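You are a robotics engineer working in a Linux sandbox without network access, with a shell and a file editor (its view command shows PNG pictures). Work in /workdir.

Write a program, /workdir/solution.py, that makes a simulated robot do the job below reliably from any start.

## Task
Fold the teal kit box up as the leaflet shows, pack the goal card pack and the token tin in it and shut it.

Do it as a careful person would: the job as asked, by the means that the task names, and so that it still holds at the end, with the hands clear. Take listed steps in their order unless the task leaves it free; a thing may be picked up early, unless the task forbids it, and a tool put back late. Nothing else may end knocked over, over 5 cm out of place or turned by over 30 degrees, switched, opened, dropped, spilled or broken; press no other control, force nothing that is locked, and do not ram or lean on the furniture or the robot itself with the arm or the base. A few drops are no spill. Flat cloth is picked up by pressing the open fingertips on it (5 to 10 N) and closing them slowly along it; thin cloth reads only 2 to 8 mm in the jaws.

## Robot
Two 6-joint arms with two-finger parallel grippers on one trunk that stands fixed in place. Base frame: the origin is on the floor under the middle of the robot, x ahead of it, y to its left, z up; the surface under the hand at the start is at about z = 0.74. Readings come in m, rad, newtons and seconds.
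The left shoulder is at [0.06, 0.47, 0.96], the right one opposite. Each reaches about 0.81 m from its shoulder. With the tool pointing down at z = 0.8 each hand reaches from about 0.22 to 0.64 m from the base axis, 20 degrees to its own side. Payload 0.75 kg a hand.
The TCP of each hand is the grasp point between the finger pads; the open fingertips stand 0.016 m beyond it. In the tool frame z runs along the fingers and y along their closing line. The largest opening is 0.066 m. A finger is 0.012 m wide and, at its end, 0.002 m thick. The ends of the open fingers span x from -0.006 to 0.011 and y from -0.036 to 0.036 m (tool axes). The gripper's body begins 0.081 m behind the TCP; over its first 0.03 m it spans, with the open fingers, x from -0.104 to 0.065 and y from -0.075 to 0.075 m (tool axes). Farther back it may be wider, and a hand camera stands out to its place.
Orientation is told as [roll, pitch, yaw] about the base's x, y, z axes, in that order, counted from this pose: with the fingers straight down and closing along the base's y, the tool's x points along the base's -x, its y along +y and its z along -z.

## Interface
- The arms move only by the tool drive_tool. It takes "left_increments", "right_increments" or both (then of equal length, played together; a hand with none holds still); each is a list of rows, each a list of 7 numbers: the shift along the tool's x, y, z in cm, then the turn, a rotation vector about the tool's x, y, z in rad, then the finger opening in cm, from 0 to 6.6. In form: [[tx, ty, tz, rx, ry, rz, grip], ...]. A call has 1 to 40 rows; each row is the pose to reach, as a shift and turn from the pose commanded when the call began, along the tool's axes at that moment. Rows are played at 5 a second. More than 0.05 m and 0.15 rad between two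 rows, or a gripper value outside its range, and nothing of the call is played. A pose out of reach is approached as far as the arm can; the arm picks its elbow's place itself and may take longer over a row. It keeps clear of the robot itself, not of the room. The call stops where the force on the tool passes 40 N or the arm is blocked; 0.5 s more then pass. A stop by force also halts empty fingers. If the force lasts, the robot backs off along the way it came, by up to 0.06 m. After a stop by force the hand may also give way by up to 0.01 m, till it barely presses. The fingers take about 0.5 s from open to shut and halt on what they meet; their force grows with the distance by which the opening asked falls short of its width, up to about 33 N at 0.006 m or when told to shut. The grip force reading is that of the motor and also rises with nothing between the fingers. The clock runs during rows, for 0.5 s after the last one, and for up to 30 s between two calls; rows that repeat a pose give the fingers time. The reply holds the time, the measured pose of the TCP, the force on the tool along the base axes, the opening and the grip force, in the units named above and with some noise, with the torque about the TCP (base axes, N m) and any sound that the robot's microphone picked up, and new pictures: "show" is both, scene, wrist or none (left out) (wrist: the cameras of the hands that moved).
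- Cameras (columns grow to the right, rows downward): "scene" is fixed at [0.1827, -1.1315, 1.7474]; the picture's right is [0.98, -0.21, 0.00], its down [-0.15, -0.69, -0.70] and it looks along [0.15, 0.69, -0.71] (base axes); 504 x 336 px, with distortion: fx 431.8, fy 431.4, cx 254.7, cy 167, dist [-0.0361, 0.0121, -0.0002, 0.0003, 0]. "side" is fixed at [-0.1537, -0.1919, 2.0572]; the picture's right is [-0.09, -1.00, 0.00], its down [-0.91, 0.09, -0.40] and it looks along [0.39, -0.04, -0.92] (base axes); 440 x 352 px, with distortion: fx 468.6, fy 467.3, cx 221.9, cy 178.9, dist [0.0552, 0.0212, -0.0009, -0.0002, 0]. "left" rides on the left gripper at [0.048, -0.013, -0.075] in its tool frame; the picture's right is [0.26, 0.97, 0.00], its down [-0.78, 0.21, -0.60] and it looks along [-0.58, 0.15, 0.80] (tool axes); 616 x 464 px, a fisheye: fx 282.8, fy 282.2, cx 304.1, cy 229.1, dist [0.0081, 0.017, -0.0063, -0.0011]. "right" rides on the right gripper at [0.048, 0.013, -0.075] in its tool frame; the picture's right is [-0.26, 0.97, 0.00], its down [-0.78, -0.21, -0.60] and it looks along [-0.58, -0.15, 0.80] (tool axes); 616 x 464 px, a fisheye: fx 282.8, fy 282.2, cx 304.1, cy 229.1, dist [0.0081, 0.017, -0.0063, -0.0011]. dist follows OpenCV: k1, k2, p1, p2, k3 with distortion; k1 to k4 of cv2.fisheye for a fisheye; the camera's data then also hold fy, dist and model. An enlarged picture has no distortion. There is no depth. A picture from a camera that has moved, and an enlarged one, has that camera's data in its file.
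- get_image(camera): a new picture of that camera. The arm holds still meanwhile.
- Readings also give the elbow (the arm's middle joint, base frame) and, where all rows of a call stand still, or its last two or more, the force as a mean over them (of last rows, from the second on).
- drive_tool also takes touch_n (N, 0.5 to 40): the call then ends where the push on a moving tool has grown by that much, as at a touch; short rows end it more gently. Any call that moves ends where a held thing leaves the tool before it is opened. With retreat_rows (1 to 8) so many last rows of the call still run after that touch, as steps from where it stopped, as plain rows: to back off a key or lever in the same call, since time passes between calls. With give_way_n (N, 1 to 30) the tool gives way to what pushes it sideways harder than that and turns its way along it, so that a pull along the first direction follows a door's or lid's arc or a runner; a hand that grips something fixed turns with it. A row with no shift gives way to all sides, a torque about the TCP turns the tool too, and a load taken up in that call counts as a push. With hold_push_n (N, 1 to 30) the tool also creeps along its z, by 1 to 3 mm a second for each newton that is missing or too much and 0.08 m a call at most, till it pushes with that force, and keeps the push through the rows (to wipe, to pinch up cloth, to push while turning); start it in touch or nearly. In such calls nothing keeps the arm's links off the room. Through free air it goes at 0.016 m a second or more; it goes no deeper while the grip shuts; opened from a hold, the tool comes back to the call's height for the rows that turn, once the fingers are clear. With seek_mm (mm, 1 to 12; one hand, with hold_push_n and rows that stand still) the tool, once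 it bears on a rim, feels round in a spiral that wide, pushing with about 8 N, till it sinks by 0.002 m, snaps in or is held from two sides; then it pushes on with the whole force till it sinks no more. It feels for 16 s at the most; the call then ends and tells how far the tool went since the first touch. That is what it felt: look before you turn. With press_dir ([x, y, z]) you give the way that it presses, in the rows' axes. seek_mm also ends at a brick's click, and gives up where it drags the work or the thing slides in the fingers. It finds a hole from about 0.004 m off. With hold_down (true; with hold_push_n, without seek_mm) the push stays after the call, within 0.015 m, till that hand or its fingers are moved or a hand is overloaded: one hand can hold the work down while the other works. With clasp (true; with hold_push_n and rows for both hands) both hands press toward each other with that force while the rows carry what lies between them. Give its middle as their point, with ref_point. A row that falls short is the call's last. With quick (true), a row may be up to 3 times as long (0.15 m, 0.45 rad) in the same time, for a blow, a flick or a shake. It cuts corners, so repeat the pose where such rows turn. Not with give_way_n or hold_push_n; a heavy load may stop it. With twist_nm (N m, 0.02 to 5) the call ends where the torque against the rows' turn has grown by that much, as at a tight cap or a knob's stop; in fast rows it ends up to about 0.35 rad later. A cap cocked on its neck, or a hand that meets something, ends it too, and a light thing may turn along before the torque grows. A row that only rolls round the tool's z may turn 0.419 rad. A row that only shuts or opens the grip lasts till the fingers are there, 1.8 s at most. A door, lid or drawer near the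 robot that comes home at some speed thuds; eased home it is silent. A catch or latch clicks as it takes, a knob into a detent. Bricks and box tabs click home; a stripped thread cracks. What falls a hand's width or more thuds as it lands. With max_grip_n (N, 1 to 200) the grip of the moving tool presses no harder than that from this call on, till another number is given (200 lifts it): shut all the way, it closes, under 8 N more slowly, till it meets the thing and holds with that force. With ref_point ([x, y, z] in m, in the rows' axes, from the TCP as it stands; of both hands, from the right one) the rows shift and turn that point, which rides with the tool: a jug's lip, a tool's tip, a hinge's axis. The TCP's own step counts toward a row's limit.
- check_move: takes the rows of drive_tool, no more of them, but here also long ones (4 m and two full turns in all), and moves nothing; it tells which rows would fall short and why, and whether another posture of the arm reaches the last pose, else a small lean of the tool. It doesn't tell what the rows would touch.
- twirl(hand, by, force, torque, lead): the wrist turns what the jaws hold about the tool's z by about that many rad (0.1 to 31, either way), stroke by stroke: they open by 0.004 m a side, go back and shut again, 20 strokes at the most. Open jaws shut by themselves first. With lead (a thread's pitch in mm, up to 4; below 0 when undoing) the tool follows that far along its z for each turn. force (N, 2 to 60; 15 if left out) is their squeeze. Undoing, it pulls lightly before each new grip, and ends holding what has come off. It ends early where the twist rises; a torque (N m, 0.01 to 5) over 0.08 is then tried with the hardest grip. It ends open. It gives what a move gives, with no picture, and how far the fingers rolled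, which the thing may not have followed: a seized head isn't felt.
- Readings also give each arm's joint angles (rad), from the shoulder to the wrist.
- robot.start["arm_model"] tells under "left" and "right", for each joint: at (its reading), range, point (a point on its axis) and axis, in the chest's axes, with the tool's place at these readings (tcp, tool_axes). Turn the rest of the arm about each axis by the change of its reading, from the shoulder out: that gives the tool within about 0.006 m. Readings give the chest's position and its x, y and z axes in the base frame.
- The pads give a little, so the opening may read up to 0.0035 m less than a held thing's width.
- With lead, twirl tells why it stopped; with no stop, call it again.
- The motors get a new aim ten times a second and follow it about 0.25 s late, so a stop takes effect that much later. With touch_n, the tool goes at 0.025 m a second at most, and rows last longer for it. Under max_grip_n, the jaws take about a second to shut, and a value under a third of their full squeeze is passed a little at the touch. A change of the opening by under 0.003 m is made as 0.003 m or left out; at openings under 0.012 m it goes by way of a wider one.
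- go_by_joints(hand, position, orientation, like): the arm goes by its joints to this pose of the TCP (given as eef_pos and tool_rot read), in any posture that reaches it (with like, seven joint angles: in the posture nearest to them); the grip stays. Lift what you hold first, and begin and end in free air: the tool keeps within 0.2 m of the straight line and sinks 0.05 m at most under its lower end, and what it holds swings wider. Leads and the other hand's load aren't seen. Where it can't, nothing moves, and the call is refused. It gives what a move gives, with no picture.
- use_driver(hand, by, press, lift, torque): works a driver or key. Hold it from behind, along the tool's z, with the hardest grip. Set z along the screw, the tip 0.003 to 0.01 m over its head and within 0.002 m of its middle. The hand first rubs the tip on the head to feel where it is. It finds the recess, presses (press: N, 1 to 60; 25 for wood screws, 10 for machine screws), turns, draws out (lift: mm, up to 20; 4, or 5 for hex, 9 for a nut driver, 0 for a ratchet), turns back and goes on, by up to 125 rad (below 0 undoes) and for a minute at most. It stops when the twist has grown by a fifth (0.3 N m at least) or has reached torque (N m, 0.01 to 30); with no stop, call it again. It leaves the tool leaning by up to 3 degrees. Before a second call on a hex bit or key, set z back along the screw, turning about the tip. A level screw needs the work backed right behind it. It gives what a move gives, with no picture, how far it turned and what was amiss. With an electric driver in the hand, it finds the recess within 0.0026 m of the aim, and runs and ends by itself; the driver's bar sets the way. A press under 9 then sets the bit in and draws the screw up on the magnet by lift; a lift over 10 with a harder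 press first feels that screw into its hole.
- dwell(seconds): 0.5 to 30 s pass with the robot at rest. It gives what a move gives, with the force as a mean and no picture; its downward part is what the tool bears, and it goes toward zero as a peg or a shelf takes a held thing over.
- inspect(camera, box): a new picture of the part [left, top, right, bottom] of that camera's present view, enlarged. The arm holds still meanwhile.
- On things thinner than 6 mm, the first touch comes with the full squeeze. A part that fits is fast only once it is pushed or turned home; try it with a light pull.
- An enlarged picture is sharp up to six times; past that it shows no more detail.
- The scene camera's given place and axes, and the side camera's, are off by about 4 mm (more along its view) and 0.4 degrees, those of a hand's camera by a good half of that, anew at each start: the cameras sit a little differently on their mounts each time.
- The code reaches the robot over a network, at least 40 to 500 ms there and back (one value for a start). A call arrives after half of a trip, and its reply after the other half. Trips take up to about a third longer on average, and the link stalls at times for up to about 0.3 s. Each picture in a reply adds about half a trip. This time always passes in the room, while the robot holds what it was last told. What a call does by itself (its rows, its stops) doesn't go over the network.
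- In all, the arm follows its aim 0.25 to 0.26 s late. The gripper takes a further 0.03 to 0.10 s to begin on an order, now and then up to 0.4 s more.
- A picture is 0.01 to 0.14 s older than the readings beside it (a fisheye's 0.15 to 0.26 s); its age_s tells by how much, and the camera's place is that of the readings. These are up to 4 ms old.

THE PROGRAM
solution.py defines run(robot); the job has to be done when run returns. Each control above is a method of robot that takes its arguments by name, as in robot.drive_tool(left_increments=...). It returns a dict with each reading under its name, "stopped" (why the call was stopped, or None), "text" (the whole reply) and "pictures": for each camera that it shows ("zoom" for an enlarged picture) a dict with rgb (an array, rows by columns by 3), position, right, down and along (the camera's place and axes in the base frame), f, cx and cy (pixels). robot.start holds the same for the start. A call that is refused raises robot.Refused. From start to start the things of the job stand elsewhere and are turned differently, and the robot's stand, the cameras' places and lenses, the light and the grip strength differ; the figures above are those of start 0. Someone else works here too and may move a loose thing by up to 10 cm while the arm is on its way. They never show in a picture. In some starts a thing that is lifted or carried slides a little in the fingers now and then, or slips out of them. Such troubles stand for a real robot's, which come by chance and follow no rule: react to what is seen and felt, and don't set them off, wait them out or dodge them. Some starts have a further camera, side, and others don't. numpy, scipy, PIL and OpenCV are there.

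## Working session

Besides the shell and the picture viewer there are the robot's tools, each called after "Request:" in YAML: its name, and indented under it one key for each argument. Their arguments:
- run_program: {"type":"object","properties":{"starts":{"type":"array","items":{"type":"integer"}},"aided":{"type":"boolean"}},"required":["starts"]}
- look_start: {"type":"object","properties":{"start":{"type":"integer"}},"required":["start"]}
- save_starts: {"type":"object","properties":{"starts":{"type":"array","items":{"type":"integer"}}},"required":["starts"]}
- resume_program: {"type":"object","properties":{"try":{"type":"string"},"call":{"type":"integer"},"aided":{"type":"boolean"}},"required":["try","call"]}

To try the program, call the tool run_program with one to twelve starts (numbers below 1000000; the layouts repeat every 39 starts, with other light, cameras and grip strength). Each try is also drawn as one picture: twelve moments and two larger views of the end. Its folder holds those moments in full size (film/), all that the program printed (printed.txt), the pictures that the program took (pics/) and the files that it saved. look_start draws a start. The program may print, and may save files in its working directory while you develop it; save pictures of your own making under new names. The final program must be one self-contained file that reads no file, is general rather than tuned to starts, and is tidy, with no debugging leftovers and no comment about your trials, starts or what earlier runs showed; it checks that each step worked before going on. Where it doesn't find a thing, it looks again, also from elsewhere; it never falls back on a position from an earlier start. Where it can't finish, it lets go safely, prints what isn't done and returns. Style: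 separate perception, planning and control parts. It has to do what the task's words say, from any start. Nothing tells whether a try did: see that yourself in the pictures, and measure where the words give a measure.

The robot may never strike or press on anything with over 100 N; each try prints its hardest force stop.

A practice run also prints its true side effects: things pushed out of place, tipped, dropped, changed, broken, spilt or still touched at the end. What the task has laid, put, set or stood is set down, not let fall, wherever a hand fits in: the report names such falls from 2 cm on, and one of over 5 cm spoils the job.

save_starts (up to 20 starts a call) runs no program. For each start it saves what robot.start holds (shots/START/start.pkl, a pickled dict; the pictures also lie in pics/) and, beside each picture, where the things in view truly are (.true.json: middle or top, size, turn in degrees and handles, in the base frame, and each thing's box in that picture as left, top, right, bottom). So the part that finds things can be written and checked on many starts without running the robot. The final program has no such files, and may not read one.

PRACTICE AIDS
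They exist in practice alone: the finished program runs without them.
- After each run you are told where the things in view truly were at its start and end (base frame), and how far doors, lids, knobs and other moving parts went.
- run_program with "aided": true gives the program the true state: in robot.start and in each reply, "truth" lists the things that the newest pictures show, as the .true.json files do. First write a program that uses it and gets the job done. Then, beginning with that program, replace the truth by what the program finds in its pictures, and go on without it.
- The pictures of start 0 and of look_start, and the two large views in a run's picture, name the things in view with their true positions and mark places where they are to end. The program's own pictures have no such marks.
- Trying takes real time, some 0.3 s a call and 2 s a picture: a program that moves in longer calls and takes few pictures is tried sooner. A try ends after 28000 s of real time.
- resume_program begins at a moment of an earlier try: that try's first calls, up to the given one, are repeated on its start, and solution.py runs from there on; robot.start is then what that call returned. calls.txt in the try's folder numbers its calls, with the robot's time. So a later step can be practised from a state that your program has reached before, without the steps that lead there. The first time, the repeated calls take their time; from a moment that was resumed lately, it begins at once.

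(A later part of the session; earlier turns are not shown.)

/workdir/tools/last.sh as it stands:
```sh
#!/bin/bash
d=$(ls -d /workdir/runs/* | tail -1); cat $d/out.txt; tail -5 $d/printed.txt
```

Request:
resume_program:
  try: "058_start0"
  call: 326
  aided: true

```text
start 0: the program ran to its end; ended at 801 s after 24 calls; force stops 0; side effects: kit box is still touched; kit box inner is still touched; picture: runs/060_start0/film.png
truly, at the start (base frame, m): teal kit box middle [0.326, -0.105, 0.741], turned -3.0 degrees; goal card pack middle [0.554, -0.119, 0.749], turned -78.0 degrees; teal kit box inside top [0.326, -0.103, 0.743], turned -3.0 degrees; token tin middle [0.527, 0.025, 0.749], turned -111.0 degrees; teal kit box inner wall middle [0.319, -0.247, 0.741], turned to 0.0 degrees (shut 90.0, open 0.0); teal kit box wall top middle [0.32, -0.223, 0.741], turned to -0.0 degrees (shut 90.0, open 0.0); teal kit box front wall middle [0.321, -0.198, 0.741], turned to -0.0 degrees (shut 90.0, open 0.0); teal kit box right front ear middle [0.426, -0.206, 0.741], turned to -0.0 degrees (shut 90.0, open 0.0); teal kit box lid middle [0.336, 0.076, 0.741], turned to 0.0 degrees (shut 90.0, open 0.0); teal kit box back wall middle [0.331, -0.012, 0.741], turned to -0.0 degrees (shut 90.0, open 0.0); teal kit box left front ear middle [0.216, -0.194, 0.741], turned to -0.0 degrees (shut 90.0, open 0.0); teal kit box right lid wing middle [0.432, 0.074, 0.741], turned to 0.0 degrees (shut 90.0, open 0.0); box leaflet middle [0.529, -0.475, 0.873], turned -90.0 degrees; teal kit box right back ear middle [0.436, -0.018, 0.741], turned to 0.0 degrees (shut 90.0, open 0.0); teal kit box lid flap middle [0.34, 0.159, 0.741], turned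 to 0.0 degrees (shut 90.0, open 0.0); teal kit box left lid wing middle [0.241, 0.084, 0.741], turned to 0.0 degrees (shut 90.0, open 0.0)
truly, at the end (base frame, m): teal kit box middle [0.388, 0.039, 0.741], turned -5.0 degrees; goal card pack middle [0.554, -0.119, 0.749], turned -78.0 degrees; teal kit box inside top [0.388, 0.04, 0.743], turned -5.0 degrees; token tin middle [0.527, 0.025, 0.749], turned -111.0 degrees; teal kit box right front ear middle [0.447, -0.038, 0.771], turned to 84.2 degrees (shut 90.0, open 0.0); teal kit box wall top middle [0.381, -0.044, 0.787], turned to 3.5 degrees (shut 90.0, open 0.0); teal kit box inner wall middle [0.382, -0.026, 0.8], turned to 72.9 degrees (shut 90.0, open 0.0); teal kit box front wall middle [0.381, -0.038, 0.763], turned to 76.0 degrees (shut 90.0, open 0.0); teal kit box back wall middle [0.396, 0.132, 0.741], turned to 0.0 degrees (shut 90.0, open 0.0); teal kit box left back ear middle [0.326, 0.113, 0.77], turned to 89.1 degrees (shut 90.0, open 0.0); teal kit box right back ear middle [0.462, 0.102, 0.77], turned to 87.1 degrees (shut 90.0, open 0.0); teal kit box left side middle [0.297, 0.047, 0.762], turned to 69.1 degrees (shut 90.0, open 0.0); teal kit box right side middle [0.479, 0.03, 0.762], turned to 71.3 degrees (shut 90.0, open 0.0); teal kit box left front ear middle [0.315, -0.026, 0.771], turned to 83.7 degrees (shut 90.0, open 0.0); teal kit box lid middle [0.404, 0.214, 0.766], turned to 21.6 degrees (shut 90.0, open 0.0); teal kit box left lid wing middle [0.309, 0.226, 0.767], turned to 0.1 degrees (shut 90.0, open 0.0)
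truly, parts that move: teal kit box inner wall turns from 90 (shut) to 0 (open) degrees: 0 at the start, 0 to 72.9 on the way, 72.9 at the end; teal kit box wall top turns from 90 (shut) to 0 (open) degrees: -0 at the start, -0 to 3.5 on the way, 3.5 at the end; teal kit box front wall turns from 90 (shut) to 0 (open) degrees: -0 at the start, -0 to 87 on the way, 76 at the end; teal kit box right front ear turns from 90 (shut) to 0 (open) degrees: -0 at the start, -0 to 88.4 on the way, 84.2 at the end; teal kit box lid turns from 90 (shut) to 0 (open) degrees: 0 at the start, 0 to 24.8 on the way, 21.6 at the end; teal kit box back wall turns from 90 (shut) to 0 (open) degrees: -0 at the start, -1.5 to 3.1 on the way, 0 at the end; teal kit box left front ear turns from 90 (shut) to 0 (open) degrees: -0 at the start, -0 to 89.7 on the way, 83.7 at the end; teal kit box right lid wing turns from 90 (shut) to 0 (open) degrees: 0 at the start, 0 to 0.1 on the way, 0.1 at the end
```

```bash
cd /workdir && tools/last.sh | tail -n +10 | sed 's/l(-6 34 2)e([^)]*)f([^)]*)w0 F([^)]*)g[0-9]*//; s/Nfe=[0-9?]*//; s/ (3[0-9][0-9] .*$//' | cut -c1-200
```

```text
    797.0 r(50 -76 25)e(-7 5 1)f(-2 5 0)w66 F(-5 -9 3)g1  fw=87 wt=1 iw=54 Ffe=88  Fs=71
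    798.1 r(50 -49 75)e(-13 10 4)f(0 7 0)w59 F(5 4 -7)g1  fw=86 wt=0 iw=53 Ffe=88  Fs=71
    799.0 r(50 -49 75)e(-8 7 4)f(1 5 -1)w59 F(4 0 -6)g1  fw=80 wt=1 iw=54 Ffe=86  Fs=71
   keys 800.9 [('stopped in row 3 (right hand)', 'the held thing left the tool; the commanded pose is now the ')]
    800.9 r(50 -44 69)e(1 0 -1)f(1 2 -2)w55 F(-1 -2 1)g0  fw=76 wt=4 iw=73 Ffe=84  Fs=71
EXC Stopped('stopped in row 3 (right hand): the held thing left the tool; the commanded pose is now the measured one') [('first', 3), ('act', 55), ('act', 8), ('lock_front', 205), ('strain', 86), ('mo
t 801 wall 44 cpu 5 calls 24
```

```bash
cd /workdir; ls; wc -l src/*.py tools/*; cat solution.py; cat tools/debug.py
```

```text
dev
pics
runs
shots
solution.py
src
start0
tools
view
     83 src/00_head.py
    269 src/10_models.py
     21 src/12_hand.py
     90 src/20_camera.py
    142 src/22_tracker.py
     42 src/24_calib.py
    101 src/26_scene.py
     67 src/30_mover.py
    319 src/32_steps.py
    165 src/33_stages.py
    293 src/34_planner.py
     30 src/36_views.py
    176 src/50_control.py
    188 src/60_job.py
      0 tools/__pycache__
     15 tools/an4.py
     25 tools/an4b.py
     30 tools/clear.py
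     16 tools/corner.py
     87 tools/debug.py
     40 tools/dry.py
     22 tools/fake.py
     39 tools/holder.py
      2 tools/last.sh
      9 tools/lay.py
     29 tools/lib.py
      5 tools/maps.py
      4 tools/marks.py
     14 tools/mont.py
      1 tools/par.sh
     20 tools/probe.py
      2 tools/sub.py
     25 tools/top.py
      7 tools/track.py
   2378 total
exec(open('/workdir/tools/debug.py').read())
def first(job):
    job.hands.work=job.box; STAGES[8].act(job.hands); job.look(STAGES[8].expected(job.box),STAGES[8].goals)
def run(robot): debug(robot, truth_angles=True, verbose=(8,), watch=['far side'], forces=1, stop=9, resume='058_start0', first=first)
exec(open('/workdir/tools/lib.py').read())
import copy,traceback,types
OPT=dict(truth_angles=False,stop=99,verbose=(),resume=None,first=None)
SHORT={'front wall':'fw','wall top':'wt','inner wall':'iw','back wall':'bw','lid':'lid','flap':'flap','far side':'Fs','near side':'Ns','far front ear':'Ffe','near front ear':'Nfe','far back ear':'Fbe','near back ear':'Nbe','far wing':'Fw','near wing':'Nw'}
def tname(h): return 'teal kit box '+h.replace('far','right').replace('near','left').replace('wing','lid wing').replace('flap','lid flap')
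I=lambda a: ' '.join('%d'%round(x) for x in a)
class Spy:
    def __init__(s,r): s.r=r; s.start=r.start; s.Refused=r.Refused; s.T={}; s.age={}; s.n=0; s.t=r.start['t']; s.note(r.start)
    def note(s,r):
        s.t=r.get('t',s.t)
        for t in r.get('truth',[]): s.T[t['name']]=t; s.age[t['name']]=s.t
        for l in r.get('text','').split('\n'):
            if 'out of reach' in l: print('   !',s.t,l[:170])
        odd=[k for k in r if not k.startswith(('left','right','chest')) and k not in('stopped','text','t','pictures','truth','heard','arm_model','taken','stops so far')]
        if odd and s.n: print('   keys',s.t,[(k[:60],str(r[k])[:60]) for k in odd])
        if r.get('heard'): print('   heard',s.t,str(r['heard'])[:80])
        return r
    def __getattr__(s,k):
        def f(**a): s.n+=1; return s.note(getattr(s.r,k)(**a))
        return f
    def angle(s,h,fresh=3): n=tname(h); return s.T[n]['now'] if n in s.T and s.t-s.age[n]<fresh else None
    def angles(s,hs,fresh=3): return ' '.join('%s=%s'%(SHORT[h],'?' if s.angle(h,fresh) is None else round(s.angle(h,fresh))) for h in hs)
    def box(s): b=s.T.get('teal kit box'); return '(%s z%d t%d)'%(I(place_of(b)),b['centre'][2]*1000-741,b['tilt']) if b else ''
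_photograph,_look,_fold,_slide_box,_shift,_survey,_play,_track,_pack=Job.photograph,Job.look,Job.fold,Job.slide_box,Job.shift_thing,Job.survey,Hands.play,track_box,Job.pack
LOG=[]; PICS=[]
def photograph(s,ways): P=_photograph(s,ways); PICS.extend(P); return P
def track_box(views,guess,loose=(),*a,**k):
    R=JOB.hands.robot; true={h:R.angle(h,6) for h in HINGES}
    LOG.append(dict(t=R.t,pics=PICS[-len(views):],guess=guess.state.copy(),loose=list(loose),true=true,T=copy.deepcopy(R.T),before=JOB.box.state.copy())); del PICS[:-8]
    fit=_track(views,guess,loose,*a,**k); b=fit.box
    bad=['%s=%d/%d'%(SHORT[h],b[h],true[h]) if true[h] is not None else '%s=%d'%(SHORT[h],b[h]) for h in HINGES if h in loose or (true[h] is not None and abs(true[h]-b[h])>6)]
    print('  %.0f see (%s) moved (%s) true%s'%(R.t,I(b.place),I(b.place-guess.place),R.box()),*bad,'n%d'%fit.matched.sum())
    if OPT['truth_angles']:
        b=b.folded({h:guess[h] if a is None else a for h,a in true.items()}); fit=fit_box(views,b,np.r_[20,20,8,np.full(len(HINGES),.3)],(6,4,3,2))
    return fit
def mark(s,name):
    R=s.hands.robot; st=dict(box=s.box.state.copy(),room=tuple(s.room),things={n:(t.place,t.base) for n,t in s.things.items()},finished=s.finished,
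        cal={h:vars(c) for h,c in s.calibrations.items()},arms={h:{k:tuple(v) if k=='command' else v for k,v in vars(a).items() if k!='calibration'} for h,a in s.hands.arms.items()},pose={h:tuple(p) for h,p in s.hands.pose.items()},extra={k:getattr(s,k) for k in getattr(s,'KEEP',())})
    MARKS[round(R.t,2)]=(name,copy.deepcopy(st)); save()
def save(): pickle.dump(MARKS,open('marks.pkl','wb')); pickle.dump((LOG,{h:vars(c) for h,c in JOB.calibrations.items()}),open('looks.pkl','wb'))
def restore(s,st):
    s.box=Box(st['box']); s.room=Room(*st['room']); s.finished=st['finished']; s.planner=Planner(s.room); vars(s).update(st['extra'])
    for n,(p,b) in st['things'].items(): s.things[n]=s.things[n].moved(p,b)
    for h in HANDS: vars(s.calibrations[h]).update(st['cal'][h]); vars(s.hands.arms[h]).update(st['arms'][h]); s.hands.pose[h]=Pose(*st['pose'][h]); a=s.hands.arms[h]; a.command=Pose(*a.command[:2],OPEN,np.zeros(3),TIP)
class Enough(Exception): pass
def staged(f):
    def g(s,stages):
        mark(s,'%d %s'%(s.finished,stages[0].name))
        if s.finished>=OPT['stop']: raise Enough
        print('%d %s'%(s.finished,stages[0].name)); f(s,stages)
    return g
_act=Stage.act
def act(s,hands,more=0):
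    if isinstance(hands,Hands): mark(JOB,'%d act'%JOB.finished); print('  act m%d more %d'%(JOB.planner.margin(s,JOB.box.place,JOB.loose_things()),more)); hands.verbose=list(s.goals)+OPT.get('watch',[]) if JOB.finished in OPT['verbose'] else None
    try: return _act(s,hands,more)
    finally: hands.verbose=None
def play(s,paths,**o):
    v=getattr(s,'verbose',None)
    try: _play(s,paths,**o)
    finally:
        if v:
            R=s.robot; R.get_image(camera=OPT.get('camera',RIGHT)); b=R.T.get('teal kit box')
            print('    %.1f'%R.t,*['%s(%s)e(%s)f(%s)w%d'%(h[0],I(s.aim(h)),I(s.tip(h)-s.aim(h)),I(s.pose[h].force@s.work.axes),s.width(h))+OPT.get('forces',0)*(' F(%s)g%d'%(I(vec(*s.reply[h+'_force'])@s.work.axes),s.reply[h+'_finger_force'])) for h in paths],R.angles(v,.1),R.box())
def slide_box(s,place): print('  slide to (%s)'%I(place)); _slide_box(s,place)
def loud(f,key):
    def g(hands,*a,**k):
        hands.verbose=['lid'] if key in OPT['verbose'] and isinstance(hands,Hands) else None
        try: return f(hands,*a,**k)
        finally: hands.verbose=None
    return g
slide,transfer,tow=loud(slide,'slide'),loud(transfer,'transfer'),loud(tow,'tow')
def shift_thing(s,x):
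    mark(s,'%d shift'%s.finished); print('  %s %s %s p%d (%s)>(%s) m%d'%(x.thing.name,x.hold.hand,'grip' if x.hold.grips else 'press',tilt(x.hold),I(x.thing.place),I(x.place),x.margin)); _shift(s,x)
    t=s.things[x.thing.name]; T=s.hands.robot.T.get(t.name); print('   now (%s) own (%s)'%(I(t.place),I(s.box.to_own(t.origin))),'true (%s) z%d'%(I(place_of(T)),T['centre'][2]*1000-749) if T else '')
def survey(s): _survey(s); print('%.0f room'%s.hands.robot.t,I(s.room),'box',I(s.box.place),s.hands.robot.box(),*['(%s)'%I(t.place) for t in s.things.values()])
Job.photograph,Job.fold,Job.pack,Job.slide_box,Job.shift_thing,Job.survey,Hands.play,Stage.act=photograph,staged(_fold),staged(_pack),slide_box,shift_thing,survey,play,act
def debug(robot,**opt):
    global JOB,MARKS
    OPT.update(opt); sys.stdout=open('out.txt','w',buffering=1); R=Spy(robot); MARKS={}; t0=time.time()
    if R.t>1:
        M=pickle.load(open('/workdir/runs/%s/marks.pkl'%OPT['resume'],'rb')); k=min(M,key=lambda t:abs(t-R.t)); assert abs(k-R.t)<.6,(k,R.t)
        R.start=dict(R.start,pictures=start(0)['pictures']); JOB=Job(R); restore(JOB,M[k][1]); MARKS={t:v for t,v in M.items() if t<=k}
    else: JOB=Job(R)
    try: (OPT['first'] or Job.work)(JOB); print('DONE')
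    except Enough: pass
    except Exception as e: print('EXC',repr(e)[:300],[(f.name,f.lineno) for f in traceback.extract_tb(e.__traceback__)][1:])
    save(); print('t %.0f wall %.0f cpu %.0f calls %d'%(R.t,time.time()-t0,time.process_time(),R.n))wc: tools/__pycache__: Is a directory
```

```bash
cd /workdir; cat src/00_head.py src/10_models.py src/12_hand.py
```

```text
"""Fold the teal kit box, pack the card pack and the token tin in it, and shut it.

Lengths are in mm, angles in degrees (joint angles in rad), forces in N.
Box frame: the origin lies on the table under the middle of the box floor, v points
to the lid, u to the far side (to the right, seen from the box's front) and z up.
"""
from collections import namedtuple
from functools import partial
from itertools import product

import cv2
import numpy as np
from scipy.ndimage import map_coordinates
from scipy.optimize import least_squares
from scipy.spatial import cKDTree
from scipy.spatial.transform import Rotation

LEFT, RIGHT = "left", "right"
HANDS = (LEFT, RIGHT)
OTHER = {LEFT: RIGHT, RIGHT: LEFT}
DEG = np.pi / 180
TABLE = 740.0
UP = np.array([0.0, 0.0, 1.0])
TOOL_DOWN = np.diag([-1.0, 1.0, -1.0])


class Trouble(Exception):
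    """A step did not work."""


class Stopped(Trouble):
    """The robot ended a move early."""


def vec(*values):
    return np.array(values, float)


def sin(degrees):
    return np.sin(degrees * DEG)


def cos(degrees):
    return np.cos(degrees * DEG)


def wrap(degrees, period=360):
    return (degrees + period / 2) % period - period / 2


def rotation(vector):
    return cv2.Rodrigues(np.array(vector, float))[0]


def rotation_vector(matrix):
    return Rotation.from_matrix(matrix).as_rotvec()


def about(axis, degrees):
    """Rotation about the x (0), y (1) or z (2) axis; an array of angles gives a stack."""
    c, s = cos(np.asarray(degrees, float)), sin(np.asarray(degrees, float))
    i, j = (axis + 1) % 3, (axis + 2) % 3
    matrix = np.zeros(c.shape + (3, 3))
    matrix[..., axis, axis] = 1
    matrix[..., i, i] = matrix[..., j, j] = c
    matrix[..., j, i], matrix[..., i, j] = s, -s
    return matrix


def attitude(heading=0, pitch=0, roll=0):
    """Tool axes: pitch points the fingers along the heading, roll to its left."""
    return about(2, heading) @ about(0, roll) @ about(1, -pitch) @ TOOL_DOWN


def leaning(heading, by, toward):
    """Tool axes with the wrist leant by an angle toward a compass direction."""
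    return rotation(vec(-sin(toward), cos(toward), 0) * by * DEG) @ attitude(heading)


def length(vectors):
    return np.linalg.norm(vectors, axis=-1)


# ======================================================================================
# Models: the box, the things to pack, the arms and the grippers
# ======================================================================================

CARD = 2.7
MID = CARD / 2
FLOOR_U, FLOOR_V, WALL, WALL_TOP = 84.0, 71.6, 43.1, 6.7
EAR_V, WING_U, LID_V, FLAP_V = 68.2, 79.6, 114.7, 247.6
SIDE_NAME = {1: "far", -1: "near"}
END_NAME = {1: "back", -1: "front"}

Panel = namedtuple("Panel", "parent hinge outward outline")


def make_panels():
    """The flat blank, parents first; outlines run counter-clockwise."""
    def mirrored(points):
        return [(-u, v) for u, v in points[::-1]]

    def both(points):
        return points + mirrored(points)

    panels = {
        "floor": Panel(None, None, None, both([(84, -71.6), (84, 71.6)])),
        "front wall": Panel("floor", (0, -71.6), (0, -1), both([(84, -114.7), (84, -71.6)])),
        "wall top": Panel("front wall", (0, -114.7), (0, -1), both([(81.5, -121.4), (81.5, -114.7)])),
        "inner wall": Panel("wall top", (0, -121.4), (0, -1), both(
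            [(28, -162), (30, -164.7), (61, -164.7), (63, -162), (78.5, -162), (81.5, -121.4)])),
        "back wall": Panel("floor", (0, 71.6), (0, 1), both([(84, 71.6), (84, 114.7)])),
        "lid": Panel("back wall", (0, 114.7), (0, 1), both([(79.7, 114.7), (79.7, 247.6)])),
        "flap": Panel("lid", (0, 247.6), (0, 1), both([(74.5, 247.6), (63, 282)])),
    }
    for s, name in SIDE_NAME.items():
        placed = list if s > 0 else mirrored
        side = name + " side"
        panels[side] = Panel("floor", (84 * s, 0), (s, 0), placed(
            [(84, -68.2), (127.2, -68.2), (127.2, 68.2), (84, 68.2)]))
        panels[name + " front ear"] = Panel(side, (0, -68.2), (0, -1), placed(
            [(86.8, -123.5), (115, -123.5), (125, -107), (125, -68.2), (86.8, -68.2)]))
        panels[name + " back ear"] = Panel(side, (0, 68.2), (0, 1), placed(
            [(86.8, 68.2), (125, 68.2), (125, 100), (115, 117.5), (86.8, 117.5)]))
        panels[name + " wing"] = Panel("lid", (79.6 * s, 0), (s, 0), placed(
            [(79.6, 120.5), (88, 123), (98, 131), (108, 144), (114.5, 158), (114.5, 227), (79.6, 240.5)]))
    return panels


PANELS = make_panels()
NAMES = list(PANELS)
HINGES = NAMES[1:]


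def chain(name):
    """The hinges between the floor and a panel."""
    return [] if name == "floor" else chain(PANELS[name].parent) + [name]


def hull_lines(outline):
    """Outward normals and offsets of an outline's convex hull."""
    hull = cv2.convexHull(np.array(outline, np.float32))[:, 0].astype(float)
    edge = np.roll(hull, -1, 0) - hull
    normal = np.c_[edge[:, 1], -edge[:, 0]] / length(edge)[:, None]
    return normal, (hull * normal).sum(1)


HULLS = [hull_lines(panel.outline) for panel in PANELS.values()]
CARRIES = np.array([[hinge in chain(name) for hinge in HINGES] for name in NAMES])


def outside_by(index, points):
    """How far points of a panel's plane lie outside its outline."""
    normal, offset = HULLS[index]
    return (points[..., :2] @ normal.T - offset).max(-1)


def crease_at(index, point):
    """The hinge on which a point of a panel's outline lies, or -1 on a cut edge."""
    for other, name in enumerate(NAMES):
        joined = PANELS[name].parent == NAMES[index] or PANELS[NAMES[index]].parent == name
        if joined and outside_by(other, point) < 0.5:
            return max(index, other) - 1
    return -1


def sample_panels(edge_step=4.0, face_step=13.0):
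    """Rows of (panel, u, v, du, dv, hinge) along the outlines and of (panel, u, v) on the faces."""
    edges, faces = [], []
    for index, panel in enumerate(PANELS.values()):
        outline = np.array(panel.outline, float)
        for a, b in zip(outline, np.roll(outline, -1, 0)):
            count = int(length(b - a) / edge_step)
            for i in range(count):
                point = a + (b - a) * (i + 0.5) / count
                edges.append((index, *point, *(b - a) / length(b - a), crease_at(index, point)))
        low, high = outline.min(0) + 3, outline.max(0) - 3
        grid = product(*(np.linspace(a, b, int((b - a) / face_step) + 2) for a, b in zip(low, high)))
        faces += [(index, *point) for point in grid if outside_by(index, np.array(point)) < -2.9]
    return np.array(edges), np.array(faces)


EDGE_SAMPLES, FACE_SAMPLES = sample_panels()


class Placed:
    """Something with a frame on the table, at a place (x, y, yaw)."""

    place = None

    @property
    def origin(self):
        return vec(*self.place[:2], TABLE)

    @property
    def axes(self):
        return about(2, self.place[2])

    def to_base(self, points):
        return np.asarray(points, float) @ self.axes.T + self.origin

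    def to_own(self, points):
        return (np.asarray(points, float) - self.origin) @ self.axes


class Box(Placed):
    """Place and hinge angles of the box."""

    def __init__(self, state=()):
        self.state = np.zeros(3 + len(HINGES))
        self.state[:len(state)] = state
        self.place = self.state[:3]

    def __getitem__(self, hinge):
        return self.state[3 + HINGES.index(hinge)]

    def folded(self, angles):
        box = Box(self.state)
        for hinge, angle in angles.items():
            box.state[3 + HINGES.index(hinge)] = angle
        return box

    def moved(self, place):
        return Box(np.r_[place, self.state[3:]])

    def outline(self):
        return self.points(EDGE_SAMPLES)

    def frames(self):
        """For each panel, the turn and shift from the flat blank to the base frame."""
        frames = {"floor": (self.axes, self.origin)}
        for name, angle in zip(HINGES, self.state[3:]):
            parent, hinge, outward, _ = PANELS[name]
            turn, shift = frames[parent]
            fold = rotation(vec(outward[1], -outward[0], 0) * angle * DEG)
            pivot = vec(*hinge, MID)
            frames[name] = turn @ fold, shift + turn @ (pivot - fold @ pivot)
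        return tuple(map(np.array, zip(*frames.values())))

    def points(self, samples=FACE_SAMPLES):
        """Samples in the middle of the card, in the base frame."""
        turns, shifts = self.frames()
        index = samples[:, 0].astype(int)
        flat = np.c_[samples[:, 1:3], np.full(len(samples), MID)]
        return np.einsum("nij,nj->ni", turns[index], flat) + shifts[index]


THING_HEIGHT = 19.0
PLATE_EDGE, PLATE_HEIGHTS = 170.0, (50.0, 93.0)
TABLE_DEPTH = 490.0
LEAFLET_SLOPE, LEAFLET_HEIGHT = 0.73, 265.0


def outside(*gaps):
    """Distance from a region, given how far a point lies beyond each of its faces."""
    gaps = np.broadcast_arrays(*gaps)
    return np.sqrt(sum(np.maximum(gap, 0) ** 2 for gap in gaps)) + np.minimum(np.maximum.reduce(gaps), 0)


class Room(namedtuple("Room", "far end leaflet_foot leaflet_edge")):
    """The table's far edge (x) and left end (y), and the foot (x) and left edge (y) of the leaning leaflet."""

    def clearance(self, points):
        """How much room points in the base frame have to spare."""
        x, y, z = points[..., 0], points[..., 1], points[..., 2] - TABLE
        plate = outside(x - PLATE_EDGE, z - PLATE_HEIGHTS[1], PLATE_HEIGHTS[0] - z) - 20
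        wall = self.far - x - np.where(z < 160, 15, 30)
        slope = (self.leaflet_foot + LEAFLET_SLOPE * z - x) / np.hypot(1, LEAFLET_SLOPE)
        leaflet = outside(slope, y - self.leaflet_edge, z - LEAFLET_HEIGHT) - 12
        table = np.where(z < -4, y - self.end - 8, np.inf)
        return np.minimum(np.minimum(plate, wall), np.minimum(leaflet, table))

    def support(self, points):
        """How far points lie inside the table's outline."""
        return np.minimum(self.end - points[..., 1], points[..., 0] - (self.far - TABLE_DEPTH))


def body_clearance(points):
    """How much room commanded points have from the part of its body that the robot keeps its hands off."""
    return outside(points[..., 0] - PLATE_EDGE, points[..., 2] - TABLE - PLATE_HEIGHTS[1]) - 15


class Thing(Placed):
    """A flat thing with rounded corners, lying at some height; it is gripped across its own x axis."""

    def __init__(self, name, half, rounding, place=(0, 0, 0), base=0.0):
        self.name, self.half, self.rounding, self.place, self.base = name, vec(*half), rounding, vec(*place), base
        self.round = rounding == max(half)

    def moved(self, place, base=None):
        return Thing(self.name, self.half, self.rounding, place, self.base if base is None else base)

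    def distance(self, points):
        own = self.to_own(points)
        gaps = np.abs(own[..., :2]) - self.half + self.rounding
        return outside(outside(gaps[..., 0], gaps[..., 1]) - self.rounding, own[..., 2] - self.base - THING_HEIGHT)

    def rim(self, inset=0.0, count=48):
        """Points round the top face in its own frame."""
        angles = np.arange(count) * 360 / count
        rays = np.c_[cos(angles), sin(angles)]
        reach = self.half[0] - inset if self.round else 1 / np.abs(rays / (self.half - inset)).max(1)[:, None]
        return np.c_[rays * reach, np.full(count, self.base + THING_HEIGHT)]

    def outline(self):
        return self.to_base(np.vstack([self.rim(), self.rim() - THING_HEIGHT * UP]))


PACK = Thing("goal card pack", (28, 43), 0)
TIN = Thing("token tin", (27, 27), 27)


UPPER_ARM, FOREARM, HAND_LENGTH = np.hypot(59.5, 300.0), 300.0, 199.8
ELBOW_OFFSET = np.arctan2(59.5, 300.0)
JOINT_RANGE = np.array([(-175, 175), (-104, 70), (2, 178), (-175, 175), (-105, 126), (-175, 175)]) * DEG
JOINT_AXES = ((2, -1), (1, 1), (1, 1), (2, -1), (1, 1), (2, -1))
LINKS = np.array([(0, 0, 0), (59.5, 0, 300), (0, 0, 200), (0, 0, 100), (0, 0, 105), (0, 0, 94.8)])
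SHOULDER = {LEFT: vec(60, 470, 960), RIGHT: vec(60, -470, 960)}


def forward(hand, joints):
    """TCP, tool axes, and a point on and the direction of each joint's axis."""
    point, axes, pivots, directions = SHOULDER[hand], np.eye(3), [], []
    for (axis, sign), link, angle in zip(JOINT_AXES, LINKS, joints):
        pivots.append(point)
        directions.append(sign * axes[:, axis])
        axes = axes @ about(axis, sign * angle / DEG)
        point = point + axes @ link
    return point, axes, np.array(pivots), np.array(directions)


def inverse(hand, tcp, axes):
    """Joint angles (elbow up, wrist unflipped) for one pose or a stack of poses."""
    wrist = tcp - HAND_LENGTH * axes[..., 2] - SHOULDER[hand]
    out, height = np.hypot(wrist[..., 0], wrist[..., 1]), wrist[..., 2]
    bend = np.arccos(np.clip((out ** 2 + height ** 2 - UPPER_ARM ** 2 - FOREARM ** 2)
                             / (2 * UPPER_ARM * FOREARM), -1, 1))
    waist = -np.arctan2(wrist[..., 1], wrist[..., 0])
    upper = np.arctan2(out, height) - np.arctan2(FOREARM * np.sin(bend), UPPER_ARM + FOREARM * np.cos(bend))
    rest = about(1, -(upper + bend) / DEG) @ about(2, waist / DEG) @ axes
    return np.stack([waist, upper - ELBOW_OFFSET, bend + ELBOW_OFFSET,
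                     -np.arctan2(rest[..., 1, 2], rest[..., 0, 2]),
                     np.arccos(np.clip(rest[..., 2, 2], -1, 1)),
                     -np.arctan2(rest[..., 2, 1], -rest[..., 2, 0])], -1)


def tool_pose(reply, hand):
    """The TCP and the tool axes as a reply reads them."""
    axes = Rotation.from_euler("xyz", reply[hand + "_tool_rot"]).as_matrix() @ TOOL_DOWN
    return 1000 * np.array(reply[hand + "_eef_pos"]), axes


OPEN = 66.0


def frustum(first, second):
    """Corners of two rectangles (x0, x1, y0, y1, z) in tool axes."""
    return np.array([(x, y, z) for x0, x1, y0, y1, z in (first, second) for x in (x0, x1) for y in (y0, y1)], float)


FINGER = frustum((-3, 9, 0, 2, 16), (-26, 30, 6, 25, -48))
GRIPPER_BODY = np.vstack([
    frustum((-15, 21, -75, 75, -74), (-15, 21, -75, 75, -98)),
    frustum((43, 65, -24, 24, -70), (20, 65, -24, 24, -92)),
    frustum((-110, -95, -25, 25, -97), (-110, -40, -25, 25, -137)),
    frustum((-33, 33, -33, 33, -150), (-33, 33, -33, 33, -220))])


def fingers(opening):
    """Corner points of the two fingers in tool axes."""
    return [(FINGER + vec(0, opening / 2, 0)) * (1, s, 1) for s in (1, -1)]
```

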